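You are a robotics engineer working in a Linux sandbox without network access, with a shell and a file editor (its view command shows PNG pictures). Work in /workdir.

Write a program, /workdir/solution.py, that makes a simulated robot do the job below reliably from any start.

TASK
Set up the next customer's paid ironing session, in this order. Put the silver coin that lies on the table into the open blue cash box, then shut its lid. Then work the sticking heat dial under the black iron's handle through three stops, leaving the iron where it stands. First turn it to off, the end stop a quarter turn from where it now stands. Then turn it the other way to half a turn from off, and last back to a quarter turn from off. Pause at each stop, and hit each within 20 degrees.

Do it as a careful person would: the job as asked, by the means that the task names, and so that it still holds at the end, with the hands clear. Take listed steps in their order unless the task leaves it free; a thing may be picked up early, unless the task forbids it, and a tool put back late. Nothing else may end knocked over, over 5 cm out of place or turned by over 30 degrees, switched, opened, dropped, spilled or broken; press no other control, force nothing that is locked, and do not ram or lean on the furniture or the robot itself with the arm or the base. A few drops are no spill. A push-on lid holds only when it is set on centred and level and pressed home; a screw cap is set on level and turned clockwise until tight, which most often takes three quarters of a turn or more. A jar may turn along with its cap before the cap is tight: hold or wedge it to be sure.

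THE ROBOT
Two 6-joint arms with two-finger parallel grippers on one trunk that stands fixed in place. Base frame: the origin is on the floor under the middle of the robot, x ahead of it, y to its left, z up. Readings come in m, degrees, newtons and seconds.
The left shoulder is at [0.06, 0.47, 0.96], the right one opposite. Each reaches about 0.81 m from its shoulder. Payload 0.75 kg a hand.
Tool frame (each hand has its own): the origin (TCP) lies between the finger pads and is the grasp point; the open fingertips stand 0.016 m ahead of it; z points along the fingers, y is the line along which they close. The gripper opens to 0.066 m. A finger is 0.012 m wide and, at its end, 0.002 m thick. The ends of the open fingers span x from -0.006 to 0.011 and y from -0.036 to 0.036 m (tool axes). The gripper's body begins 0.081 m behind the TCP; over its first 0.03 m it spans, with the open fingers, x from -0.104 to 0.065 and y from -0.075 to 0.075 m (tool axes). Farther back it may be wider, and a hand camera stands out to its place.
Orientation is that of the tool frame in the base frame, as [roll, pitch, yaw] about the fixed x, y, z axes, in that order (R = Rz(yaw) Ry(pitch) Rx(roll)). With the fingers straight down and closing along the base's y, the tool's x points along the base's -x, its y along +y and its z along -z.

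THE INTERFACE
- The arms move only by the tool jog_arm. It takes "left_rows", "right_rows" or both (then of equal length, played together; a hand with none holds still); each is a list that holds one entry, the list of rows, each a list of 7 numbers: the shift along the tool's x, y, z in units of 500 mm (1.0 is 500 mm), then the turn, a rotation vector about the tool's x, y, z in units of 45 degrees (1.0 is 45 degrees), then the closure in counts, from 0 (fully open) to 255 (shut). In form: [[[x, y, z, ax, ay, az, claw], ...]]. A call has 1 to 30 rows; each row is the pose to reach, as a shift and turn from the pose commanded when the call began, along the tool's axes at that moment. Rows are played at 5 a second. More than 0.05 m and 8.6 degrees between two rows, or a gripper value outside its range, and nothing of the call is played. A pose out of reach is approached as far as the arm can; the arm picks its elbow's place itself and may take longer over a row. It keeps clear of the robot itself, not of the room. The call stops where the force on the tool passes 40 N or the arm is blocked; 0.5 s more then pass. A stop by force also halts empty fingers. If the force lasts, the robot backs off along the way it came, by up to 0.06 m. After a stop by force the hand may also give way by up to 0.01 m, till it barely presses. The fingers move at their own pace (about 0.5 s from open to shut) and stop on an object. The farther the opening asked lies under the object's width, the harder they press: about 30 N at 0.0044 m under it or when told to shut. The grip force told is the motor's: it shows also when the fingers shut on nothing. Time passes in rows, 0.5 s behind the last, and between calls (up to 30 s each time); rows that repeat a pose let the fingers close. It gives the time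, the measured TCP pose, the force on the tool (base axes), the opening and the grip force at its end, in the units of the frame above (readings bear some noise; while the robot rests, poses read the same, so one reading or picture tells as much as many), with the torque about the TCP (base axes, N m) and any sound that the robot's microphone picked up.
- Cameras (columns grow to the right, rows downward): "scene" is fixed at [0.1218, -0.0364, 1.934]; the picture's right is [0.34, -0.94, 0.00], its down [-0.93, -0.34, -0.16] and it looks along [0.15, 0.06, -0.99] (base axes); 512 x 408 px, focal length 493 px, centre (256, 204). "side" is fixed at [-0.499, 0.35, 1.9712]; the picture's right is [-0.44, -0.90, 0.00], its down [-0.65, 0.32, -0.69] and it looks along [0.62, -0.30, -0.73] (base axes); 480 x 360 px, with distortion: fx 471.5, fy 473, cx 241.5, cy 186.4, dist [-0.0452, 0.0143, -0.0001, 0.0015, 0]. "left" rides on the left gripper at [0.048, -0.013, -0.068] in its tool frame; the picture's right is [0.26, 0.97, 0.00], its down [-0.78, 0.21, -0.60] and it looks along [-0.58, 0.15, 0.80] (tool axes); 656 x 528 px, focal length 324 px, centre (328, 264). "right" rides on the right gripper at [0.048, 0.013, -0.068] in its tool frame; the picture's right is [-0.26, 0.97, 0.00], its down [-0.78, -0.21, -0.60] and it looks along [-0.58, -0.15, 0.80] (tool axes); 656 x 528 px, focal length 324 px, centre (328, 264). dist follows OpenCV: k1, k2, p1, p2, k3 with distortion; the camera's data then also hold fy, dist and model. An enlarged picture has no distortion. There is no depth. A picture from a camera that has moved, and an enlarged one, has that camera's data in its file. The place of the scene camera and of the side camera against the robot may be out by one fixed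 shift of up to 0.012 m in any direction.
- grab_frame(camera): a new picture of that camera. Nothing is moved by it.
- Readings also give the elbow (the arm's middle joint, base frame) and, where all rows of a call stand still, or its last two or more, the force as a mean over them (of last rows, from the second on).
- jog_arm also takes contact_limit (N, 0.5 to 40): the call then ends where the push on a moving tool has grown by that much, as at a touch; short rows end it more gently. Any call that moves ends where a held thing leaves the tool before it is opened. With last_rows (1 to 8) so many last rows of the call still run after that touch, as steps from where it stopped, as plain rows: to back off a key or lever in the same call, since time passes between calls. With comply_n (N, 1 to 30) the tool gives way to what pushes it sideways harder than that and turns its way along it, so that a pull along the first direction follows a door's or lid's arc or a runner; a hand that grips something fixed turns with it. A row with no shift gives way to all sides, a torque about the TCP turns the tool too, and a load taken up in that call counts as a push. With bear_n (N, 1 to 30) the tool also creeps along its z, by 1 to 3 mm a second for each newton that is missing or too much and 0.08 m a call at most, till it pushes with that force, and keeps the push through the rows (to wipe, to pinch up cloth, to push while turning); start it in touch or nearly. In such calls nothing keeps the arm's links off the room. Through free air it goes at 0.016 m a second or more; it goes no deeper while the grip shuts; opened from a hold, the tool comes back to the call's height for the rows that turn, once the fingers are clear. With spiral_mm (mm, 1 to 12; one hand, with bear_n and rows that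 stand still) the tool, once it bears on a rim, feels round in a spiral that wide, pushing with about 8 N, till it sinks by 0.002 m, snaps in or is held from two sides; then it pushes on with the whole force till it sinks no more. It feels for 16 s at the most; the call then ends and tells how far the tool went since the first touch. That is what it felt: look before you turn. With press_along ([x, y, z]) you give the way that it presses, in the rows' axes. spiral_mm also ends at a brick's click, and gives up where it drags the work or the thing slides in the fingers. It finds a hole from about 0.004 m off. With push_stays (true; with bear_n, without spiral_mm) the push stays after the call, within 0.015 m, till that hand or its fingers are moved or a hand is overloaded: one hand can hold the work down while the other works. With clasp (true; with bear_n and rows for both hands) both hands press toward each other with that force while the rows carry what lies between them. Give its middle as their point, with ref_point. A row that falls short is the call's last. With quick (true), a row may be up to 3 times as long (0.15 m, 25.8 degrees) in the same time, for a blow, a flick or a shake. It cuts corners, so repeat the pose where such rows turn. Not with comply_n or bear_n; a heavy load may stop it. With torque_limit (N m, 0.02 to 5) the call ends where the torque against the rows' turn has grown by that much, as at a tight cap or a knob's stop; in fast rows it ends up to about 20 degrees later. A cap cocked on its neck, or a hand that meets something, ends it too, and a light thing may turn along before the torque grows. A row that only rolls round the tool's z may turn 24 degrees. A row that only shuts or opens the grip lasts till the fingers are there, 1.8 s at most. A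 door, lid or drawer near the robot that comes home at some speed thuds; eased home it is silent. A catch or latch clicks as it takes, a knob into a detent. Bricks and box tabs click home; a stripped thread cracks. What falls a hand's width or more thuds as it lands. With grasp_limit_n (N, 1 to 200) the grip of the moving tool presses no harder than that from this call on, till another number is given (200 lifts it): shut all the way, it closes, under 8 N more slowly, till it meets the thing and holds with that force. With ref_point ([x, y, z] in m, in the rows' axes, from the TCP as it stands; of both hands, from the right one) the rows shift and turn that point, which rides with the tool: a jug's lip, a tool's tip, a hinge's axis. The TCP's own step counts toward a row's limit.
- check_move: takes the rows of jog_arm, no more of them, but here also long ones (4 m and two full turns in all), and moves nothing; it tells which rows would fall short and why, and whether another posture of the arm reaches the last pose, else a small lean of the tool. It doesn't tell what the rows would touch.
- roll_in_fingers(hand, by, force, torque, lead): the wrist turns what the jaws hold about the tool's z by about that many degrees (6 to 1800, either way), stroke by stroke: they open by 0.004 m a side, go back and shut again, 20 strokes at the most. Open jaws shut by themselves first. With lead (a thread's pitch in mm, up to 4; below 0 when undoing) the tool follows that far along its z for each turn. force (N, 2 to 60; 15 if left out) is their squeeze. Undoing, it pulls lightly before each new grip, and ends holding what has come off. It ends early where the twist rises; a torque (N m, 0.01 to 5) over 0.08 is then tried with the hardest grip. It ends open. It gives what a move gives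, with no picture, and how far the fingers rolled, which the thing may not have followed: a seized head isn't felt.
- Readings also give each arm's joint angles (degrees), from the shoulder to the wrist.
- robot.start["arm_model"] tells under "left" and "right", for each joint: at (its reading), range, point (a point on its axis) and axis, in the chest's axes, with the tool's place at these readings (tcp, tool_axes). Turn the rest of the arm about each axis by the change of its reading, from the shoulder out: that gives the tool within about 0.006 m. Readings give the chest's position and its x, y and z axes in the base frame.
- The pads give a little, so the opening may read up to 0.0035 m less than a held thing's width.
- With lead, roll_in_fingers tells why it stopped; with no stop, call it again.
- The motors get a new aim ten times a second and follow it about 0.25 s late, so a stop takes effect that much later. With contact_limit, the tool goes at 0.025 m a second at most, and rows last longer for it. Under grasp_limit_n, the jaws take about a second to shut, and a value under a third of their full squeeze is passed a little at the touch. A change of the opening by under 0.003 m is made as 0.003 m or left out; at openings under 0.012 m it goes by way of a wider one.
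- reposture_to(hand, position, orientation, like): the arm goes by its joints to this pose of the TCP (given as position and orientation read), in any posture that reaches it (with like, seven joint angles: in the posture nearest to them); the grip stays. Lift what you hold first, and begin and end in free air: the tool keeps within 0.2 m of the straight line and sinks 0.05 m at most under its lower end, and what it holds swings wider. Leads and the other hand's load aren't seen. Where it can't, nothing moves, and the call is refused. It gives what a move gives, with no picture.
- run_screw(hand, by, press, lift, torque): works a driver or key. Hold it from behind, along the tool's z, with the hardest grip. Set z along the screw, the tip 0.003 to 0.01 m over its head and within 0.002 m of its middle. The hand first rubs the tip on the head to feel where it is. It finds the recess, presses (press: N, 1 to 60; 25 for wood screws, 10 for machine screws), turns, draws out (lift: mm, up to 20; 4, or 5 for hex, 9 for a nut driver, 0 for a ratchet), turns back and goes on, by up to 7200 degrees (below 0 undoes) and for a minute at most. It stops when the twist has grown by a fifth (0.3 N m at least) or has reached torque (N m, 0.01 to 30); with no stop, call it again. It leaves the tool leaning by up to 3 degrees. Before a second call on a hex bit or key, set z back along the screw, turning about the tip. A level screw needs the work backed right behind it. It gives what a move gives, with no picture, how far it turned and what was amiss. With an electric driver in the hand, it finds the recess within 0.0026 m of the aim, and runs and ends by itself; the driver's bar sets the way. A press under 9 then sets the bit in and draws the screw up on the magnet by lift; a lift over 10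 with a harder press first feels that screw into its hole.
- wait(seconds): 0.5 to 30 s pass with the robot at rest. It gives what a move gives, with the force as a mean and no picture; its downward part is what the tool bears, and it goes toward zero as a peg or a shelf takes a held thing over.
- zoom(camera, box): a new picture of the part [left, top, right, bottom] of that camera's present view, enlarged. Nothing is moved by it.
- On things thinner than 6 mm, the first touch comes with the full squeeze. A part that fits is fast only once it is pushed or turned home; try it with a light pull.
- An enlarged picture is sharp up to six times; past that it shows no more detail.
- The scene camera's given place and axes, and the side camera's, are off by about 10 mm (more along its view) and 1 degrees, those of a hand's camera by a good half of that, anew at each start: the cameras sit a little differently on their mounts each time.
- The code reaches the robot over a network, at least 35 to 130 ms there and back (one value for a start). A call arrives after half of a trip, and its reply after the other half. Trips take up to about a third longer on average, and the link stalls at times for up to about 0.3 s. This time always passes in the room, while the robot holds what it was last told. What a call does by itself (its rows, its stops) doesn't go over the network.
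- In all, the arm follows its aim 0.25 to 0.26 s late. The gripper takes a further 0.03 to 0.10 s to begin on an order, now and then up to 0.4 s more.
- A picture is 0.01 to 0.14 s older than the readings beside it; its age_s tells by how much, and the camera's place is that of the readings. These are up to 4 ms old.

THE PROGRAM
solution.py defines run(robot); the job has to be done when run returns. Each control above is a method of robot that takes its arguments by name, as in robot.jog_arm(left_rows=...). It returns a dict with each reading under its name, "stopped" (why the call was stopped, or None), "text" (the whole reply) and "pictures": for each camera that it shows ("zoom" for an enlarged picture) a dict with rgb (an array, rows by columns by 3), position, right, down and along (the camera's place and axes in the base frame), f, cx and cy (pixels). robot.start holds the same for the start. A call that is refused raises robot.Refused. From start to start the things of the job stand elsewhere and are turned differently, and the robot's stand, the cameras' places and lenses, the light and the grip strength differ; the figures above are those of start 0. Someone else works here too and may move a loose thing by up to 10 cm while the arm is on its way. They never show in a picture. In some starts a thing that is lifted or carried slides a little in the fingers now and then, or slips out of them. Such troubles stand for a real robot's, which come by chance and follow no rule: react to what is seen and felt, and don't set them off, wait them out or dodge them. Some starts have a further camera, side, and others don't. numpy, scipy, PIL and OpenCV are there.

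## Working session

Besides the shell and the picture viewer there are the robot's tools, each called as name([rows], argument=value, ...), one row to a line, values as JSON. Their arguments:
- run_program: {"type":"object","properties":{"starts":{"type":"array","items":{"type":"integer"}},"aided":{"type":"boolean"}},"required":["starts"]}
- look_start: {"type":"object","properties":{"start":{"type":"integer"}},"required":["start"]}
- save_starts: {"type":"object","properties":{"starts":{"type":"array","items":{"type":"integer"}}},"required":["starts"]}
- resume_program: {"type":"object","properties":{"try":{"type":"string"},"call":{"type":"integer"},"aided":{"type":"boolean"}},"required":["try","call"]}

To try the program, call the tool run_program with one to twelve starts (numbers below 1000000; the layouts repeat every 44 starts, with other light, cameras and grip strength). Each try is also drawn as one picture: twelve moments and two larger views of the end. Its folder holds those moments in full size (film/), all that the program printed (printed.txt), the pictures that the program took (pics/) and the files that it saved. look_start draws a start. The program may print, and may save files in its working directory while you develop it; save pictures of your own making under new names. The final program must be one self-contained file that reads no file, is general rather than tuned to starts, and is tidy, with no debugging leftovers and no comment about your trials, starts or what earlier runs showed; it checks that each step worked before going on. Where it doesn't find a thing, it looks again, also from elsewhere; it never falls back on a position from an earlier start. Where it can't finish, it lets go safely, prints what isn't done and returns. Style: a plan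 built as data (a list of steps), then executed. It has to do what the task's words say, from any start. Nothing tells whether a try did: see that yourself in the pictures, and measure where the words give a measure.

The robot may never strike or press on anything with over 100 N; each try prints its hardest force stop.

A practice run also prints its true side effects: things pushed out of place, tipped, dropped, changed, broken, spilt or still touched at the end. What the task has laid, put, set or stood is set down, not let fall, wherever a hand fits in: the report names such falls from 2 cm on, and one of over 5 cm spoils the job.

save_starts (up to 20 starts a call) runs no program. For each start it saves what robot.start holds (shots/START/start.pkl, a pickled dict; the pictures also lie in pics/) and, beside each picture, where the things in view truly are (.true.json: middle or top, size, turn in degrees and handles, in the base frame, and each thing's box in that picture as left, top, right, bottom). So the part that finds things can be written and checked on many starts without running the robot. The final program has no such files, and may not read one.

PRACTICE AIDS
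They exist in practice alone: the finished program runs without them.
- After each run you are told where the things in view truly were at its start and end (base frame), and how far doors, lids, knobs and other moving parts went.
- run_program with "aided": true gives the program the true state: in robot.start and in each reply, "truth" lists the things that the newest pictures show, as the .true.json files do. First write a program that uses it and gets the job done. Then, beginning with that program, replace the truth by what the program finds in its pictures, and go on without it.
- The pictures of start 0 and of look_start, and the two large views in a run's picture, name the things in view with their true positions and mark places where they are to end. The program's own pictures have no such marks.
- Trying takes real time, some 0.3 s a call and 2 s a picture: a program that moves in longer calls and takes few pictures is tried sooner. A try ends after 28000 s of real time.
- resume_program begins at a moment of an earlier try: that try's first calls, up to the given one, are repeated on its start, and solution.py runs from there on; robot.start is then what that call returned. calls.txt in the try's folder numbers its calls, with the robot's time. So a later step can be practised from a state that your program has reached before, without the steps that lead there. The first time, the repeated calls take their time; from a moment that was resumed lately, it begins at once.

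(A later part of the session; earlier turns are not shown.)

View /tmp/s1013.png

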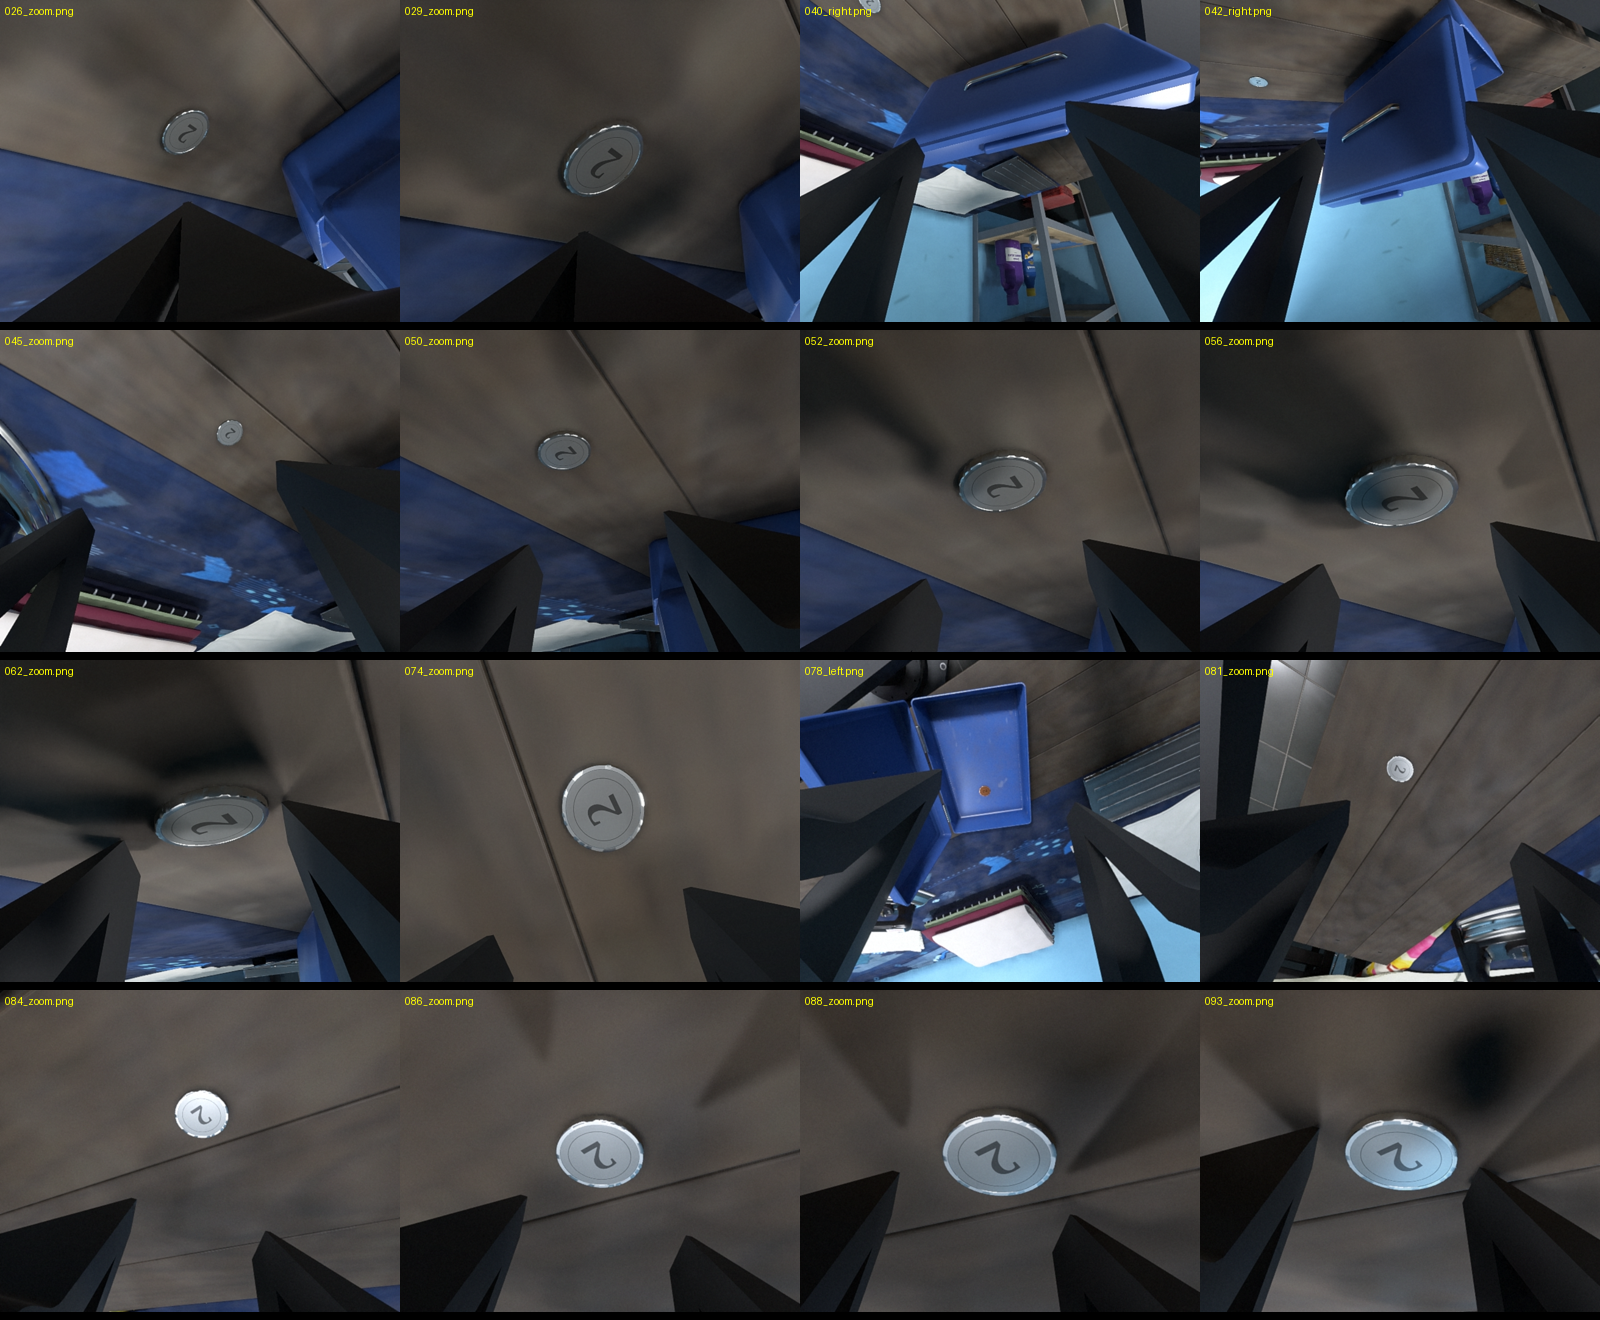

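```bash
cd /workdir && sed -n 1,420p src/i_job.py
```

```text
# ---------------------------------------------------------------- the job

FIXED_CAMERAS = ("scene", "side")
BOX_AREA, IRON_AREA = np.array([0.38, 0.2, TABLE_Z]), np.array([0.58, -0.22, TABLE_Z])
COIN_AREAS = [np.array([0.37, y, TABLE_Z]) for y in (-0.13, 0.15)]
COIN_SCALES = (0.8, 0.87, 0.93, 1, 1.07, 1.15, 1.24)
COIN_APPROACH = ((0.09, 0.06, 0.025), (0.035, 0.03, 0.015), (0.012, 0.02, 0.012))  # way left, search radius, slack
RELAY_COST, DRAG_COST, HANDICAP = 50, 75, 60  # on the scale of the stances' costs
LAST_STROKE, PAUSE = 22, 2.5


def unknown_up_to(z):
    return [Solid(np.zeros(3), np.eye(3), [0.18, -1, 0], [1, 1, z])]


def check(stopped, arm):
    if stopped:
        raise Failure(f"the {arm.name} arm was stopped: {stopped}")


class Job:
    """What is known of the room, and the steps that change it."""

    def __init__(self, robot):
        self.robot = robot
        self.arms = [Arm(robot, name) for name in ("left", "right")]
        self.box = self.iron = self.coin = self.index = self.dial_arm = self.stance = None
        self.measured_by, self.copper, self.latched, self.dial_touched = None, [], False, False
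        self.laid, self.patience = False, 5  # whether the coin was set down; rounds left to take it out of the box
        self.press = 5.0  # N, of the fingertips on the dial
        self.handicap = dict.fromkeys(self.arms, 0)  # grows each time that an arm cannot take the coin to the box

    @property
    def solids(self):
        return ((self.box.solids if self.box else unknown_up_to(1.0))
                + (self.iron.solids if self.iron else unknown_up_to(0.89)))

    def other(self, arm):
        return self.arms[arm is self.arms[0]]

    # ---- making room and looking

    def park(self, arm):
        if np.linalg.norm(arm.p - arm.rest) > 0.03:
            arm.travel(arm.rest, tool_axes(arm.facing(arm.rest)), self.solids)

    def calibrate(self, side):
        """Place a hand's camera from pictures of its open fingers against several backgrounds."""
        arm = self.arms[side]
        pictures = [self.robot.start["pictures"][arm.name]]
        for inward, tilt in ((60, 25), (0, 0), (30, 15), (90, 10), (-30, 10)):
            heading = arm.facing(arm.rest) - np.sign(arm.rest[1]) * inward
            arm.travel(arm.rest, tool_axes(heading, tilt), self.solids, claw=OPEN)
            pictures.append(arm.look().picture)
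            arm.mount, share = fit_mount(pictures, arm.name, arm.width)
            log("mount", arm.name, arm.mount.position * 1000, share)
            if len(pictures) > 2 and share > 0.85:
                return
        raise Failure("it does not make out its fingers")

    def visit(self, arm, point, distance, aside):
        """Go to two places from which an arm's camera sees a point, one for each turn of the loop."""
        self.park(self.other(arm))
        visited = []
        for p, R in viewpoints(arm, point, distance, aside, self.solids):
            if len(visited) < 2 and all(np.linalg.norm(p - q) > 0.3 * distance for q in visited):
                visited.append(p)
                arm.travel(p, R, self.solids, claw=OPEN)
                yield

    def views(self, spots, radius, fixed=FIXED_CAMERAS):
        """Pictures of the table around some spots: from the fixed cameras first, then from the hands."""
        for arm in self.arms:
            self.park(arm)
        for camera, spot in product(fixed, spots):
            if camera in self.robot.start["pictures"]:
                yield View(enlarge(self.robot, camera, View(self.robot.start["pictures"][camera]), spot, radius)), spot
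        for spot in spots:
            for arm in sorted(self.arms, key=lambda arm: np.linalg.norm(arm.shoulder - spot)):
                for _ in self.visit(arm, spot, 0.44, 0.4):
                    yield arm.look(), spot

    def find_box(self):
        for view, spot in self.views([BOX_AREA], 0.4):
            box = find_box(view, spot, 0.3, self.box)
            dump("scenebox", view, self, None)
            if box:
                self.box = Box(view.on_plane(view.project(box.p), TABLE_Z), rot_z(bearing(box.R[:, 0])), box.lid)
                self.measured_by = None
                log("box", self.box.p, bearing(box.R[:, 0]), box.lid, view.fits[0][0])
                return
        raise Failure("the cash box is nowhere to be seen")

    def find_iron(self, fixed=FIXED_CAMERAS):
        """Look until the iron is seen beyond doubt; failing that, go by the best of the sightings."""
        best = 0.7, None
        for view, spot in self.views([IRON_AREA], 0.3, fixed):
            best = max([best, *find_irons(view, spot, 0.28)], key=lambda sighting: sighting[0])
            log("iron", view.position, [(s, i.p, i.heading) for s, i in find_irons(view, spot, 0.28)[:1]])
            if best[0] > 1.05:
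                break
        if best[1] is None:
            raise Failure("the iron is nowhere to be seen")
        self.iron = best[1]

    def inspect_box(self, arm):
        """Measure the box with an arm's own camera, so that it is known as that arm reaches it."""
        middle = self.box.p + self.box.R @ ([0, 0.02, 0.06] if self.box.lid else [0, 0, 0.1])
        for _ in self.visit(arm, middle, 0.36, 0.42):
            view = arm.look()
            box = find_box(view, self.box.p, 0.15, self.box)
            dump("inspect", view, self, arm)
            log("inspect", arm.name, box and (bearing(box.R[:, 0]), box.lid), [round(f[0]) for f in view.fits[:3]])
            if box:
                p, turn = arm.level(box.p, box.R[:, 2])
                self.box = Box(np.r_[p[:2], TABLE_Z], rot_z(bearing(turn @ box.R[:, 0])), box.lid)
                self.measured_by, self.copper = arm, copper_on_floor(view, box) if box.lid else []
                log("  box", self.box.p, np.degrees(arm.lean), len(self.copper))
                return True
        return False

    def measure_box(self, arm):
        if not self.inspect_box(arm):
            self.find_box()
            if not self.inspect_box(arm):
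                raise Failure("the hand's camera does not find the cash box")

    def see_box_open(self):
        """Take a closer look at a box that seems shut."""
        if not self.box.lid:
            self.measure_box(min(self.arms, key=lambda arm: np.linalg.norm(arm.shoulder - self.box.p)))
        if not self.box.lid:
            raise Failure("its lid is shut")

    # ---- the coin

    def coin_guesses(self):
        """Where the coin was last seen, then whatever looks like it on the table."""
        if self.coin is not None:
            yield self.coin
            self.find_box()
        for view, spot in self.views(COIN_AREAS, 0.2):
            for contrast, middle in silver_discs(view, spot + COIN_TOP, 0.24)[:2]:
                if contrast > 0.22 and 0.19 < middle[0] < 0.6:
                    log("candidate", contrast, middle)
                    yield np.r_[middle[:2], TABLE_Z]

    def sight_coin(self, arm, guess, radius):
        """The middle of the coin's underside as an arm's camera sees it near a guess, or None."""
        view = arm.look_at(guess, radius + 0.015)
        discs = silver_discs(view, guess + COIN_TOP, radius, COIN_SCALES)
        around = guess + COIN_TOP + np.vstack([0 * UP, circle(6) * 0.004])  # for a coin that mirrors something dark
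        for middle in [middle for _, middle in discs[:3]] + list(around):
            face = fit_coin(view, middle)
            if face:
                coin = arm.level(*face)[0] - COIN_TOP
                log("  ring", coin, np.degrees(arm.lean))
                return coin
        log("  no ring", discs[:1])
        plain = [view.on_plane(view.project(middle), (guess + COIN_TOP)[2]) - COIN_TOP
                 for contrast, middle in discs if contrast > 0.33]
        return min(plain, key=lambda coin: np.linalg.norm(coin - guess), default=None)

    def put_cost(self, arm):
        return pinch_stance(arm, box_spots(self.box, self.copper), self.solids)[0]

    def drag_stance(self, arm, coin):
        spots = [p for _, p in box_spots(self.box, self.copper)] if self.box.holds(coin) else table_spots(self.box)
        return drag_stance(arm, coin, spots, self.solids)

    def best_arm(self, coin):
        def cost(arm):
            take = pinch_stance(arm, [(0, coin)], self.solids)[0]
            if take > DRAG_COST:
                take = min(take, DRAG_COST + self.drag_stance(arm, coin)[0] / 2)
            log("  cost", arm.name, take, puts[arm])
            return min(take, 300) + min(puts[arm], puts[self.other(arm)] + RELAY_COST, 300) + self.handicap[arm]

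        puts = {arm: self.put_cost(arm) for arm in self.arms}
        return min(self.arms, key=cost)

    def locate_coin(self):
        """Find the coin with the camera of the arm that is best placed for it. Returns that arm."""
        for guess in self.coin_guesses():
            arm = self.best_arm(guess)
            self.inspect_box(arm)
            for _ in self.visit(arm, guess, 0.25, 0.27):
                self.coin = self.sight_coin(arm, guess, 0.13)
                if self.coin is not None:
                    shift = (self.coin - guess) * [1, 1, 0]
                    if self.measured_by is not arm and np.linalg.norm(shift) < 0.05:
                        self.box, self.measured_by = Box(self.box.p + shift, self.box.R, self.box.lid), arm
                    return arm
        raise Failure("the coin is nowhere to be seen")

    def approach_coin(self, arm, R, claw, offset=0):
        """Bring the fingertips to just above the coin, looking at it on the way."""
        arm.travel(*touching(self.coin + offset, R, 0.09), self.solids, claw=claw)
        for back, radius, slack in COIN_APPROACH[:2 if claw == SHUT else 3]:
            arm.move(*touching(self.coin + offset, R, back), within=0.003)
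            seen = self.sight_coin(arm, self.coin, radius)
            if seen is None or np.linalg.norm((seen - self.coin)[:2]) > slack:
                raise Failure("the coin is not where it was")
            self.coin = seen

    def drag(self, arm, offset, way, R):
        """Draw the coin out of a cramped place under the shut fingertips."""
        log("drag", arm.name, way, R[:, 2])
        self.approach_coin(arm, R, SHUT, offset)
        arm.move(*touching(self.coin + offset, R, 0.008), within=0.002, step=0.008)
        p, _ = arm.settle(*touching(self.coin + offset + COIN_TOP, R))
        self.coin = self.coin + way
        check(arm.follow(line((p, R), (p + way, R), 0.004), push=-UP * 3), arm)
        arm.withdraw()

    def pinch(self, arm, R):
        """Take the coin by its rim, with the fingertips resting on the table beside it."""
        self.approach_coin(arm, R, AJAR)
        ahead, aim = np.cross(R[:, 1], UP), self.coin
        for _ in range(4):
            arm.move(*touching(aim, R, 0.006), within=0.0012, step=0.005)
            p, _ = arm.settle(*touching(aim, R))
            seen = self.sight_coin(arm, arm.tip, 0.02)
            if seen is None:
                raise Failure("the coin is not between the fingers")
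            miss = seen - arm.tip
            log("  miss", miss @ ahead * 1000, miss @ R[:, 1] * 1000)
            if abs(miss @ ahead) < (0.0013 if abs(R[2, 0]) > 0.25 else 0.002) and abs(miss @ R[:, 1]) < 0.005:
                break
            aim = np.r_[(aim + seen + miss)[:2] / 2, arm.tip[2]]
            arm.rise(0.006)
        else:
            raise Failure("the fingers do not come to rest beside the coin")
        self.laid = False
        check(arm.follow([(p - UP * 0.001, R)] * 2, push=-UP * 4, claw=SHUT), arm)
        arm.rise(0.012)
        log("  width", arm.width)
        if not arm.holds_coin:
            raise Failure("the fingers missed the coin")
        arm.move(*touching(aim, R, 0.05))

    def lay(self, arm, spots):
        """Set the held coin down on the best of some spots, near ones preferred, and see it lie there."""
        spots = [(cost + np.linalg.norm(spot - arm.tip) * 100, spot) for cost, spot in spots]
        _, stance = pinch_stance(arm, spots, self.solids, arm.coordinates(arm.p, arm.R)[3])
        if stance is None:
            raise Failure("the hand does not fit in to lay the coin down")
        spot, R = stance
        log("lay", arm.name, round(_), spot)
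        above, near = touching(spot, R, 0.072), touching(spot, R, 0.018)
        try:
            arm.travel(*above, self.solids, onward=line(above, near, 0.014))
            p, _ = arm.settle(*touching(spot, R), force=2.5)
        finally:
            self.coin = np.r_[arm.tip[:2], spot[2]]  # held or not, it is below the fingers
        log("  rests", (p - touching(spot, R)[0])[2] * 1000, arm.width)
        if not arm.holds_coin:
            raise Failure("the coin slipped from the fingers")
        arm.follow([(p + UP * 0.0005, R)] * 2)
        arm.follow([(p + UP * 0.001, R)] * 3, claw=AJAR)
        self.laid = True
        arm.withdraw()
        self.coin = self.sight_coin(arm, spot, 0.035)
        if self.coin is None:
            raise Failure("the coin is not to be seen where it was laid")

    def put_down(self):
        """Lay the coin on the table if a hand still holds it."""
        for arm in self.arms:
            if arm.holds_coin:
                self.lay(arm, [(0, p) for p in table_spots(self.box)])

    def put_coin_in_box(self):
        """Get the coin set down in the box. One that slips is taken up again, wherever it has landed."""
        self.put_down()
        for _ in range(6):
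            arm = self.locate_coin()
            other, inside = self.other(arm), self.box.holds(self.coin)
            self.patience -= inside
            if inside and (self.laid or self.patience < 0):
                if not self.laid:
                    print("The coin fell into the box and could not be taken up again to be set down.")
                return
            cost, stance = pinch_stance(arm, [(0, self.coin)], self.solids)
            log("pinch", arm.name, cost, stance and np.degrees(np.arcsin(-stance[1][2, 0])), self.box.body.local(self.coin))
            if cost > DRAG_COST + self.handicap[arm]:
                self.handicap[arm] += HANDICAP
                _, dragging = self.drag_stance(arm, self.coin)
                if dragging:
                    self.drag(arm, *dragging)
                    continue
            if stance is None:
                raise Failure("no hand fits in at the coin")
            self.pinch(arm, stance[1])
            if inside or self.put_cost(arm) < self.put_cost(other) + RELAY_COST + self.handicap[other]:
                self.lay(arm, box_spots(self.box, self.copper))
                self.measure_box(arm)
                if self.box.holds(self.coin):
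                    return
            else:
                self.lay(arm, [(pinch_stance(other, [(0, p)], self.solids)[0], p) for p in table_spots(self.box)])
                self.handicap[arm] += HANDICAP
        raise Failure("the coin does not get to the box")

    # ---- the lid

    def tip_lid(self, arm):
        """Push the open lid from behind until it swings down."""
        box, clicks = self.box, arm.clicks
        _, stance = lid_stance(arm, box)
        if stance is None:
            raise Failure("no hand fits in behind the lid")
        log("lid", arm.name, round(_), stance[:2])
        p, R = lid_pose(box, stance, box.lid, LID_GAP)
        arm.travel(p - R[:, 2] * 0.04, R, self.solids, claw=SHUT)
        arm.move(p, R)
        arm.move(*lid_pose(box, stance, box.lid, 0.015), step=0.01)
        for angles in np.arange(box.lid + 4, 53, -2).reshape(4, -1):
            check(arm.follow([lid_pose(box, stance, angle) for angle in angles]), arm)
            log("  ", angles[-1], arm.clicks - clicks)
            if arm.clicks > clicks:
                break
        arm.withdraw()
        self.latched = arm.clicks > clicks

    def press_lid(self, arm):
        """Press the lowered lid home near its front edge."""
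        point, clicks = self.box.p + self.box.R @ [0, -0.05, Box.HEIGHT + Box.LID_TOP], arm.clicks
        _, R = touch_stance(arm, [point], self.iron.solids)
        if R is None:
            raise Failure("no hand reaches the front of the lid")
        arm.travel(*touching(point, R, 0.06), self.solids, claw=SHUT)
        arm.move(*touching(point, R, 0.025), step=0.01)
        p, _ = arm.settle(*touching(point, R))
        for force in (8, 14, 20, 25):
            if arm.clicks > clicks or arm.follow([(np.r_[p[:2], arm.p[2]], R)] * 3, push=-UP * force):
                break
            log("  pressed", force, arm.p[2] - p[2], arm.force)
        arm.withdraw()

    def shut_lid(self):
        arm = min(self.arms, key=lambda arm: lid_stance(arm, Box(self.box.p, self.box.R, Box.LID_OPEN))[0])
        self.measure_box(arm)
        if self.box.lid:
            self.tip_lid(arm)
            self.measure_box(arm)
        if self.box.lid:
            raise Failure("the lid is still open")
        if not self.latched:
            self.press_lid(arm)

    # ---- the dial

    def read_dial(self, arm, radius):
        """Learn where the dial is. Returns its angle from off, or None if it takes another look."""
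        view = arm.look_at(self.iron.p, radius + 0.028)
        dial = find_dial(view, self.iron.p, radius)
        if dial is None:
            log("  no dial", view.quality)
            return None
        silk = bearing(dial[1][:, 0])
        if not self.dial_touched:
            self.index = silk
        askew = wrap(2 * (self.index - self.iron.heading)) / 2
        self.iron = Iron(arm.level(dial[0], dial[1][:, 2])[0], self.iron.heading + askew)
        log("  dial", self.iron.p, "index %.1f" % self.index, "angle %.1f" % (wrap(silk - self.index) + 90), "q %.1f" % view.quality, now(arm))
        return wrap(silk - self.index) + 90 if abs(askew) < 20 else None

    def reach_dial(self):
        """Bring shut fingertips to hover beside the dial."""
        arm = min(self.arms, key=lambda arm: dial_stance(arm, self.iron, self.box.solids)[0])
        self.park(self.other(arm))
        for distance in (0.22, 0.17, 0.26):
            _, stance = dial_stance(arm, self.iron, self.box.solids)
            if stance is None:
                break
            arm.travel(*arm.viewpoint(self.iron.p, distance, 0.27, stance[1], 30), self.solids, claw=SHUT)
            if self.read_dial(arm, 0.06) is not None:
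                _, self.stance = dial_stance(arm, self.iron, self.box.solids)
                log("dial", arm.name, _, self.stance, arm.facing(self.iron.p))
                arm.move(*dial_pose(self.iron.p, self.stance, 0, DIAL_HOVER))
                self.dial_arm = arm
                return
        self.find_iron(fixed=())
        raise Failure("the dial is not to be seen")

    def stroke(self, arm, turn):
        """Drag the dial's top round with the fingertips. The arc keeps to wherever they have come to rest."""
        def at(*place):
            return dial_pose(self.iron.p, self.stance, *place)

        def contact():
            x, y, z = (arm.tip - self.iron.p) @ rot_z(self.stance[0])
            log("    tip", bearing([-x, -y]), z * 1e3, np.hypot(x, y) * 1e3, (arm.force @ rot_z(self.stance[0])).round(), now(arm))
            return bearing([-x, -y]), z, np.hypot(x, y)

        log("   stroke", turn)
        self.dial_touched = True
        arm.move(*at(-turn / 2, 0.014))
        arm.move(*at(-turn / 2, 0.004), within=0.001, step=0.004)
        stopped = arm.follow([at(-turn / 2, z) for z in (0.0025, 0.001, 0, 0, 0)],
                             push=np.outer([0, 0, 0.3, 0.7, 1], -UP * self.press))
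        angle, height, radius = contact()
        start, lag = angle, 0
        for goal in start + turn * np.array([0.35, 0.7, 1, 1]):
            if stopped or abs(lag) > 20 or (start + turn - angle) * np.sign(turn) < 4:
                break
            radius += np.clip(DIAL_ARM - radius, -0.0005, 0.0005)
            arc = np.linspace(angle + lag, goal + lag, 5)[[1, 2, 3, 4, 4]]
            stopped = arm.follow([at(a, height - 0.0005, radius) for a in arc], push=-UP * self.press)
            angle, height, radius = contact()
            lag = (arc[-1] - angle + lag) / 2
        arm.follow([at(angle, height + z, radius) for z in (0, 0.002, 0.005, 0.009, 0.014)])
        arm.move(*at(0, DIAL_HOVER))

    def dial_angle(self):
        angle = self.read_dial(self.dial_arm, 0.022)
        if angle is None:
```

```bash
cd /workdir && cat runs/062_start1013/calls.txt | cut -c1-170 | sed -n 74,125p | tr '\n' ';'; python3 - <<'E'
from PIL import Image, ImageDraw
import glob
fs=[f for f in sorted(glob.glob('runs/062_start1013/pics/*.png')) if 93<=int(f.split('/')[-1][:3])][:16]
W=400
sheet=Image.new('RGB',(W*4,330*((len(fs)+3)//4)))
for i,f in enumerate(fs):
    im=Image.open(f).convert('RGB'); im.thumbnail((W,330))
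    ImageDraw.Draw(im).text((5,5),f.split('/')[-1],fill=(255,255,0))
    sheet.paste(im,((i%4)*W,(i//4)*330))
sheet.save('/tmp/s1013b.png')
E
sed -n 420,500p src/i_job.py
```

```text
74 180.0 s jog_arm;75 180.0 s zoom;76 181.2 s jog_arm;77 182.5 s jog_arm;78 183.7 s jog_arm;79 192.4 s jog_arm;80 199.6 s jog_arm;81 201.9 s jog_arm;82 209.8 s jog_arm;83 209.8 s grab_frame;84 213.2 s jog_arm;85 213.3 s zoom;86 219.0 s jog_arm;87 219.9 s jog_arm;88 220.0 s zoom;89 221.8 s jog_arm;90 221.8 s zoom;91 223.2 s jog_arm;92 223.3 s zoom;93 224.6 s jog_arm;94 225.5 s jog_arm;95 226.5 s jog_arm;96 229.3 s jog_arm;97 229.3 s zoom;98 230.5 s jog_arm;99 231.8 s jog_arm;100 233.0 s jog_arm;101 236.0 s jog_arm;102 240.2 s jog_arm;103 241.2 s jog_arm;104 242.3 s jog_arm;105 244.7 s jog_arm;106 244.8 s zoom;107 249.2 s jog_arm;108 249.3 s grab_frame;109 252.5 s jog_arm;110 252.6 s grab_frame;111 258.3 s jog_arm;112 259.4 s jog_arm;113 261.0 s jog_arm;114 263.0 s jog_arm;115 264.9 s jog_arm;116 266.9 s jog_arm;117 269.3 s jog_arm;118 272.5 s jog_arm;119 272.5 s grab_frame;120 277.1 s jog_arm;121 281.9 s jog_arm;122 282.0 s zoom;123 283.9 s jog_arm;124 284.0 s zoom;125 285.8 s jog_arm;        if angle is None:
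            raise Failure("the dial cannot be read")
        return angle

    def turn_dial(self, target):
        """Turn the dial stroke by stroke, the last one short so as not to overshoot, and pause at the stop."""
        if self.dial_arm is None:
            self.reach_dial()
        angle = self.dial_angle()
        for _ in range(12):
            left = target - angle
            if abs(left) < 7:
                self.robot.wait(seconds=PAUSE)
                return
            turn = (left - np.sign(left) * LAST_STROKE * (abs(left) > 1.5 * LAST_STROKE)) / DIAL_FOLLOWS
            turn /= np.ceil(abs(turn) / (2 * DIAL_SWING))
            before, place = angle, self.iron.p
            self.stroke(self.dial_arm, turn)
            angle = self.dial_angle()
            slipped, shoved = (angle - before) / turn < 0.4, np.linalg.norm((self.iron.p - place)[:2]) > 0.0015
            self.press = np.clip(self.press + (1 if slipped else -1 if shoved else 0), 3, 9)
            log("   press", self.press)
        raise Failure("the dial does not follow")

    # ---- ending a step

    def back_out(self):
        """Draw the hands back from whatever they are near."""
        self.dial_arm = None
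        for arm in self.arms:
            if arm.room([(arm.p, arm.R)], [*self.solids, TABLE])[0] < 0.03 and arm.p[2] < 1.05:
                arm.withdraw()

    def clear_hands(self):
        self.back_out()
        self.put_down()
        for arm in self.arms:
            self.park(arm)


Step = namedtuple("Step", "goal action arguments tries")

PLAN = [
    Step("calibrate the left hand's camera", Job.calibrate, (0,), 2),
    Step("calibrate the right hand's camera", Job.calibrate, (1,), 2),
    Step("find the cash box", Job.find_box, (), 1),
    Step("find the iron", Job.find_iron, (), 1),
    Step("find the cash box open", Job.see_box_open, (), 2),
    Step("put the coin into the cash box", Job.put_coin_in_box, (), 10),
    Step("shut the lid", Job.shut_lid, (), 3),
    Step("turn the dial to off", Job.turn_dial, (0,), 3),
    Step("turn the dial to half a turn from off", Job.turn_dial, (180,), 3),
    Step("turn the dial back to a quarter turn from off", Job.turn_dial, (90,), 3),
    Step("take the hands clear", Job.clear_hands, (), 2),
]


def attempt(job, step):
    for repeat in range(step.tries):
        try:
            if repeat:
                job.back_out()
            step.action(job, *step.arguments)
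            return True
        except Exception as trouble:  # whatever it was, the hands must still be taken clear
            print(f"Trying to {step.goal}: {trouble}.")
    return False


def run(robot):
    job = Job(robot)
    for done, step in enumerate(PLAN):
        if not attempt(job, step):
            print("Not done: " + "; ".join(step.goal for step in PLAN[done:]) + ".")
            attempt(job, PLAN[-1])
            return
    print("Done.")
```

View /tmp/s1013b.png

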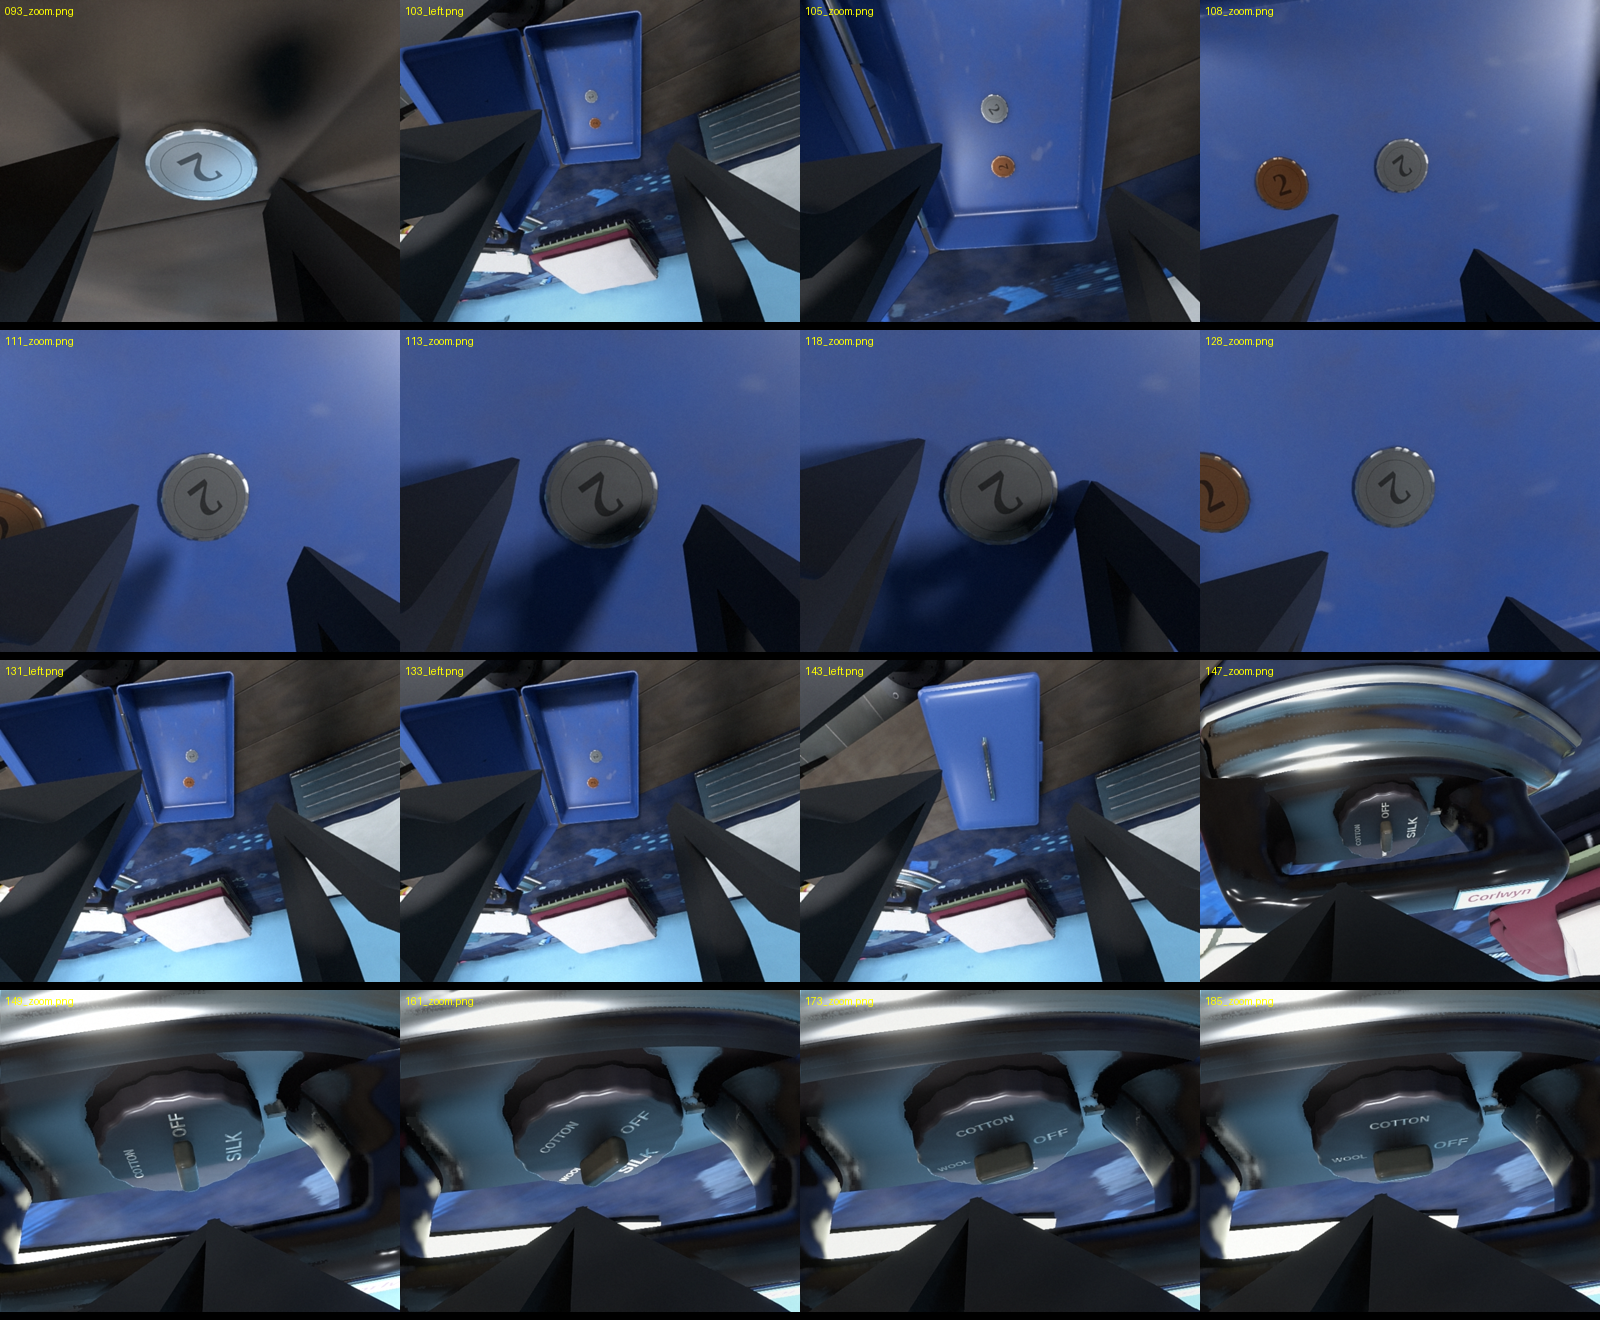

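run_program(starts=[1024,1025,1026,1027,1028,1029,1030,1031,1032,1033,1034,1035])

```text
start 1024: the program ran to its end; ended at 301 s after 184 calls; force stops 0; side effects: none; picture: runs/063_start1024/film.png
truly, at the start (base frame, m): coin middle [0.306, 0.104, 0.781], turned -13.0 degrees; cash box middle [0.366, 0.312, 0.806], turned -128.0 degrees; cash box lid middle [0.468, 0.232, 0.914], turned to 105.0 degrees (shut 0.0, open 105.0); iron's heat dial middle [0.583, -0.176, 0.832], turned to 90.0 degrees (shut 0.0, open 270.0); coin middle [0.406, 0.354, 0.785], turned -119.0 degrees; iron rest middle [0.56, 0.65, 0.793], turned -90.0 degrees
truly, at the end (base frame, m): cash box middle [0.366, 0.312, 0.806], turned -128.0 degrees; cash box lid middle [0.364, 0.313, 0.856], turned to -0.0 degrees (shut 0.0, open 105.0); iron's heat dial middle [0.583, -0.176, 0.832], turned to 85.6 degrees (shut 0.0, open 270.0)
truly, parts that move: cash box lid turns from 0 (shut) to 105 (open) degrees: 105 at the start, -0 to 105 on the way, -0 at the end; iron's heat dial turns from 0 (shut) to 270 (open) degrees: 90 at the start, -0 to 177.6 on the way, 85.6 at the end
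Done.

start 1025: the program ran to its end; ended at 348 s after 196 calls; force stops 0; side effects: none; picture: runs/063_start1025/film.png
truly, at the start (base frame, m): coin middle [0.339, -0.156, 0.781], turned -6.0 degrees; cash box middle [0.412, 0.131, 0.806], turned -93.0 degrees; cash box lid middle [0.542, 0.123, 0.914], turned to 105.0 degrees (shut 0.0, open 105.0); iron's heat dial middle [0.606, -0.36, 0.832], turned to 90.0 degrees (shut 0.0, open 270.0); coin middle [0.421, 0.188, 0.785], turned -84.0 degrees
truly, at the end (base frame, m): coin middle [0.438, 0.126, 0.785], turned 10.0 degrees; cash box middle [0.412, 0.131, 0.806], turned -93.0 degrees; cash box lid middle [0.41, 0.131, 0.856], turned to -0.0 degrees (shut 0.0, open 105.0); iron's heat dial middle [0.606, -0.36, 0.832], turned to 89.9 degrees (shut 0.0, open 270.0)
truly, parts that move: cash box lid turns from 0 (shut) to 105 (open) degrees: 105 at the start, -0 to 105 on the way, -0 at the end; iron's heat dial turns from 0 (shut) to 270 (open) degrees: 90 at the start, -0 to 176.5 on the way, 89.9 at the end
Trying to put the coin into the cash box: the coin is not where it was.
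Trying to put the coin into the cash box: no hand fits in at the coin.
Done.

start 1026: the program ran to its end; ended at 281 s after 164 calls; force stops 0; side effects: none; picture: runs/063_start1026/film.png
truly, at the start (base frame, m): coin middle [0.436, -0.214, 0.781], turned -151.0 degrees; cash box middle [0.366, 0.097, 0.806], turned -105.0 degrees; cash box lid middle [0.491, 0.063, 0.914], turned to 105.0 degrees (shut 0.0, open 105.0); iron's heat dial middle [0.651, -0.254, 0.832], turned to 90.0 degrees (shut 0.0, open 270.0); coin middle [0.386, 0.151, 0.785], turned -96.0 degrees
truly, at the end (base frame, m): coin middle [0.37, 0.075, 0.785], turned -158.0 degrees; cash box middle [0.366, 0.097, 0.806], turned -105.0 degrees; cash box lid middle [0.364, 0.098, 0.856], turned to -0.0 degrees (shut 0.0, open 105.0); iron's heat dial middle [0.657, -0.252, 0.832], turned to 94.4 degrees (shut 0.0, open 270.0)
truly, parts that move: cash box lid turns from 0 (shut) to 105 (open) degrees: 105 at the start, -0 to 105 on the way, -0 at the end; iron's heat dial turns from 0 (shut) to 270 (open) degrees: 90 at the start, -0 to 174.3 on the way, 94.4 at the end
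Done.

start 1027: the program ran to its end; ended at 366 s after 218 calls; force stops 0; side effects: none; picture: runs/063_start1027/film.png
truly, at the start (base frame, m): coin middle [0.325, -0.065, 0.781], turned -53.0 degrees; cash box middle [0.419, 0.315, 0.806], turned 9.0 degrees; cash box lid middle [0.399, 0.444, 0.914], turned to 105.0 degrees (shut 0.0, open 105.0); iron's heat dial middle [0.631, -0.18, 0.832], turned to 90.0 degrees (shut 0.0, open 270.0); coin middle [0.362, 0.311, 0.785], turned 18.0 degrees
truly, at the end (base frame, m): coin middle [0.415, 0.313, 0.785], turned -41.0 degrees; cash box middle [0.419, 0.315, 0.806], turned 9.0 degrees; cash box lid middle [0.419, 0.313, 0.856], turned to -0.0 degrees (shut 0.0, open 105.0); iron's heat dial middle [0.632, -0.18, 0.832], turned to 84.5 degrees (shut 0.0, open 270.0)
truly, parts that move: cash box lid turns from 0 (shut) to 105 (open) degrees: 105 at the start, -0 to 105 on the way, -0 at the end; iron's heat dial turns from 0 (shut) to 270 (open) degrees: 90 at the start, 0 to 185.3 on the way, 84.5 at the end
Trying to put the coin into the cash box: the coin is not where it was.
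Done.

start 1028: the program ran to its end; ended at 371 s after 229 calls; force stops 0; side effects: none; picture: runs/063_start1028/film.png
truly, at the start (base frame, m): coin middle [0.396, 0.098, 0.781], turned -153.0 degrees; cash box middle [0.418, 0.335, 0.806], turned 100.0 degrees; cash box lid middle [0.29, 0.312, 0.914], turned to 105.0 degrees (shut 0.0, open 105.0); iron's heat dial middle [0.598, -0.317, 0.832], turned to 90.0 degrees (shut 0.0, open 270.0); coin middle [0.423, 0.278, 0.785], turned 109.0 degrees
truly, at the end (base frame, m): coin middle [0.419, 0.337, 0.785], turned -32.0 degrees; cash box middle [0.418, 0.335, 0.806], turned 100.0 degrees; cash box lid middle [0.42, 0.335, 0.856], turned to -0.0 degrees (shut 0.0, open 105.0); iron's heat dial middle [0.599, -0.317, 0.832], turned to 90.0 degrees (shut 0.0, open 270.0)
truly, parts that move: cash box lid turns from 0 (shut) to 105 (open) degrees: 105 at the start, -0 to 105 on the way, -0 at the end; iron's heat dial turns from 0 (shut) to 270 (open) degrees: 90 at the start, -0 to 182.6 on the way, 90 at the end
Trying to put the coin into the cash box: the left arm was stopped: stopped in row 11 (left hand): the held thing left the tool; the commanded pose is now the measured one.
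Trying to put the coin into the cash box: the coin slipped from the fingers.
Done.

start 1029: the program ran to its end; ended at 616 s after 317 calls; force stops 0; side effects: none; picture: runs/063_start1029/film.png
truly, at the start (base frame, m): coin middle [0.456, -0.025, 0.781], turned -25.0 degrees; cash box middle [0.358, 0.284, 0.806], turned -178.0 degrees; cash box lid middle [0.362, 0.154, 0.914], turned to 105.0 degrees (shut 0.0, open 105.0); iron's heat dial middle [0.54, -0.222, 0.832], turned to 90.0 degrees (shut 0.0, open 270.0); coin middle [0.415, 0.281, 0.785], turned -169.0 degrees
truly, at the end (base frame, m): coin middle [0.363, 0.295, 0.785], turned 162.0 degrees; cash box middle [0.358, 0.283, 0.806], turned -178.0 degrees; cash box lid middle [0.358, 0.285, 0.856], turned to -0.0 degrees (shut 0.0, open 105.0); iron's heat dial middle [0.54, -0.222, 0.832], turned to 83.2 degrees (shut 0.0, open 270.0)
truly, parts that move: cash box lid turns from 0 (shut) to 105 (open) degrees: 105 at the start, -0 to 105 on the way, -0 at the end; iron's heat dial turns from 0 (shut) to 270 (open) degrees: 90 at the start, -0 to 186 on the way, 83.2 at the end
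Trying to put the coin into the cash box: the left arm was stopped: stopped in row 4 (left hand): the held thing left the tool; the commanded pose is now the measured one.
Trying to put the coin into the cash box: the fingers missed the coin.
Trying to put the coin into the cash box: the coin slipped from the fingers.
Trying to put the coin into the cash box: the coin is not where it was.
Trying to put the coin into the cash box: the coin is not where it was.
Done.

start 1030: the program ran to its end; ended at 298 s after 173 calls; force stops 0; side effects: none; picture: runs/063_start1030/film.png
truly, at the start (base frame, m): coin middle [0.369, -0.057, 0.781], turned 168.0 degrees; cash box middle [0.393, 0.158, 0.806], turned -100.0 degrees; cash box lid middle [0.521, 0.135, 0.914], turned to 105.0 degrees (shut 0.0, open 105.0); iron's heat dial middle [0.54, -0.172, 0.832], turned to 90.0 degrees (shut 0.0, open 270.0); coin middle [0.408, 0.213, 0.785], turned -91.0 degrees; iron middle [0.54, -0.157, 0.834], turned 90.0 degrees
truly, at the end (base frame, m): coin middle [0.385, 0.144, 0.785], turned 162.0 degrees; cash box middle [0.393, 0.158, 0.806], turned -100.0 degrees; cash box lid middle [0.391, 0.158, 0.856], turned to -0.0 degrees (shut 0.0, open 105.0); iron's heat dial middle [0.54, -0.172, 0.832], turned to 89.8 degrees (shut 0.0, open 270.0)
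truly, parts that move: cash box lid turns from 0 (shut) to 105 (open) degrees: 105 at the start, -0 to 105 on the way, -0 at the end; iron's heat dial turns from 0 (shut) to 270 (open) degrees: 90 at the start, -0 to 177.5 on the way, 89.8 at the end
Done.

start 1031: the program ran to its end; ended at 280 s after 181 calls; force stops 0; side effects: none; picture: runs/063_start1031/film.png
truly, at the start (base frame, m): coin middle [0.453, 0.032, 0.781], turned -160.0 degrees; cash box middle [0.351, 0.252, 0.806], turned 68.0 degrees; cash box lid middle [0.23, 0.3, 0.914], turned to 105.0 degrees (shut 0.0, open 105.0); iron's heat dial middle [0.595, -0.209, 0.832], turned to 90.0 degrees (shut 0.0, open 270.0); coin middle [0.325, 0.201, 0.785], turned 77.0 degrees
truly, at the end (base frame, m): coin middle [0.34, 0.231, 0.785], turned -162.0 degrees; cash box middle [0.351, 0.252, 0.806], turned 68.0 degrees; cash box lid middle [0.353, 0.251, 0.856], turned to -0.0 degrees (shut 0.0, open 105.0); iron's heat dial middle [0.597, -0.208, 0.832], turned to 88.8 degrees (shut 0.0, open 270.0)
truly, parts that move: cash box lid turns from 0 (shut) to 105 (open) degrees: 105 at the start, -0 to 105 on the way, -0 at the end; iron's heat dial turns from 0 (shut) to 270 (open) degrees: 90 at the start, -0 to 179.6 on the way, 88.8 at the end
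Done.

start 1032: the program ran to its end; ended at 367 s after 214 calls; force stops 0; side effects: none; picture: runs/063_start1032/film.png
truly, at the start (base frame, m): coin middle [0.339, 0.023, 0.781], turned 87.0 degrees; cash box middle [0.373, 0.28, 0.806], turned 121.0 degrees; cash box lid middle [0.261, 0.214, 0.914], turned to 105.0 degrees (shut 0.0, open 105.0); iron's heat dial middle [0.633, -0.291, 0.832], turned to 90.0 degrees (shut 0.0, open 270.0); coin middle [0.398, 0.228, 0.785], turned 130.0 degrees
truly, at the end (base frame, m): coin middle [0.374, 0.269, 0.785], turned 121.0 degrees; cash box middle [0.373, 0.28, 0.806], turned 121.0 degrees; cash box lid middle [0.375, 0.281, 0.856], turned to -0.0 degrees (shut 0.0, open 105.0); iron's heat dial middle [0.634, -0.29, 0.832], turned to 94.3 degrees (shut 0.0, open 270.0)
truly, parts that move: cash box lid turns from 0 (shut) to 105 (open) degrees: 105 at the start, -0 to 105 on the way, -0 at the end; iron's heat dial turns from 0 (shut) to 270 (open) degrees: 90 at the start, -0 to 181.3 on the way, 94.3 at the end
Trying to put the coin into the cash box: the left arm was stopped: stopped in row 6 (left hand): the held thing left the tool; the commanded pose is now the measured one.
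Done.

start 1033: the program ran to its end; ended at 279 s after 176 calls; force stops 0; side effects: none; picture: runs/063_start1033/film.png
truly, at the start (base frame, m): coin middle [0.344, 0.122, 0.781], turned 16.0 degrees; cash box middle [0.37, 0.302, 0.806], turned -1.0 degrees; cash box lid middle [0.372, 0.432, 0.914], turned to 105.0 degrees (shut 0.0, open 105.0); iron's heat dial middle [0.618, -0.164, 0.832], turned to 90.0 degrees (shut 0.0, open 270.0); coin middle [0.313, 0.308, 0.785], turned 8.0 degrees; iron rest middle [0.56, 0.6, 0.793], turned -90.0 degrees
truly, at the end (base frame, m): coin middle [0.372, 0.298, 0.785], turned 8.0 degrees; cash box middle [0.37, 0.302, 0.806], turned -1.0 degrees; cash box lid middle [0.37, 0.3, 0.856], turned to -0.0 degrees (shut 0.0, open 105.0); iron's heat dial middle [0.618, -0.164, 0.832], turned to 88.7 degrees (shut 0.0, open 270.0)
truly, parts that move: cash box lid turns from 0 (shut) to 105 (open) degrees: 105 at the start, -0 to 105 on the way, -0 at the end; iron's heat dial turns from 0 (shut) to 270 (open) degrees: 90 at the start, -0 to 180.9 on the way, 88.7 at the end
Done.

start 1034: the program ran to its end; ended at 298 s after 175 calls; force stops 0; side effects: none; picture: runs/063_start1034/film.png
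truly, at the start (base frame, m): coin middle [0.3, 0.04, 0.781], turned -142.0 degrees; cash box middle [0.329, 0.219, 0.806], turned -121.0 degrees; cash box lid middle [0.441, 0.153, 0.914], turned to 105.0 degrees (shut 0.0, open 105.0); iron's heat dial middle [0.603, -0.217, 0.832], turned to 90.0 degrees (shut 0.0, open 270.0); coin middle [0.363, 0.266, 0.785], turned -111.0 degrees
truly, at the end (base frame, m): coin middle [0.331, 0.222, 0.785], turned -72.0 degrees; cash box middle [0.329, 0.219, 0.806], turned -121.0 degrees; cash box lid middle [0.327, 0.22, 0.856], turned to -0.0 degrees (shut 0.0, open 105.0); iron's heat dial middle [0.603, -0.217, 0.832], turned to 86.4 degrees (shut 0.0, open 270.0)
truly, parts that move: cash box lid turns from 0 (shut) to 105 (open) degrees: 105 at the start, -0 to 105 on the way, -0 at the end; iron's heat dial turns from 0 (shut) to 270 (open) degrees: 90 at the start, -0 to 178.1 on the way, 86.4 at the end
Done.

start 1035: the program ran to its end; ended at 282 s after 178 calls; force stops 0; side effects: none; picture: runs/063_start1035/film.png
truly, at the start (base frame, m): coin middle [0.412, 0.045, 0.781], turned 175.0 degrees; cash box middle [0.442, 0.259, 0.806], turned 13.0 degrees; cash box lid middle [0.413, 0.386, 0.914], turned to 105.0 degrees (shut 0.0, open 105.0); iron's heat dial middle [0.59, -0.172, 0.832], turned to 90.0 degrees (shut 0.0, open 270.0); coin middle [0.385, 0.251, 0.785], turned 22.0 degrees
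truly, at the end (base frame, m): coin middle [0.438, 0.252, 0.785], turned -179.0 degrees; cash box middle [0.442, 0.259, 0.806], turned 13.0 degrees; cash box lid middle [0.443, 0.257, 0.856], turned to -0.0 degrees (shut 0.0, open 105.0); iron's heat dial middle [0.59, -0.172, 0.832], turned to 87.9 degrees (shut 0.0, open 270.0)
truly, parts that move: cash box lid turns from 0 (shut) to 105 (open) degrees: 105 at the start, 0 to 105 on the way, -0 at the end; iron's heat dial turns from 0 (shut) to 270 (open) degrees: 90 at the start, -0 to 179 on the way, 87.9 at the end
Done.
```

```bash
cd /workdir && md5sum solution.py && python3 - <<'E'
from PIL import Image, ImageDraw
import glob
fs=[f for f in sorted(glob.glob('runs/063_start1024/pics/*.png')) if 28<=int(f.split('/')[-1][:3])][:12]
W=400
sheet=Image.new('RGB',(W*4,330*((len(fs)+3)//4)))
for i,f in enumerate(fs):
    im=Image.open(f).convert('RGB'); im.thumbnail((W,330))
    ImageDraw.Draw(im).text((5,5),f.split('/')[-1],fill=(255,255,0))
    sheet.paste(im,((i%4)*W,(i//4)*330))
sheet.save('/tmp/s1024.png')
E
```

```text
254815d6b8cdc08ccd70cd22ade7506b  solution.py
```

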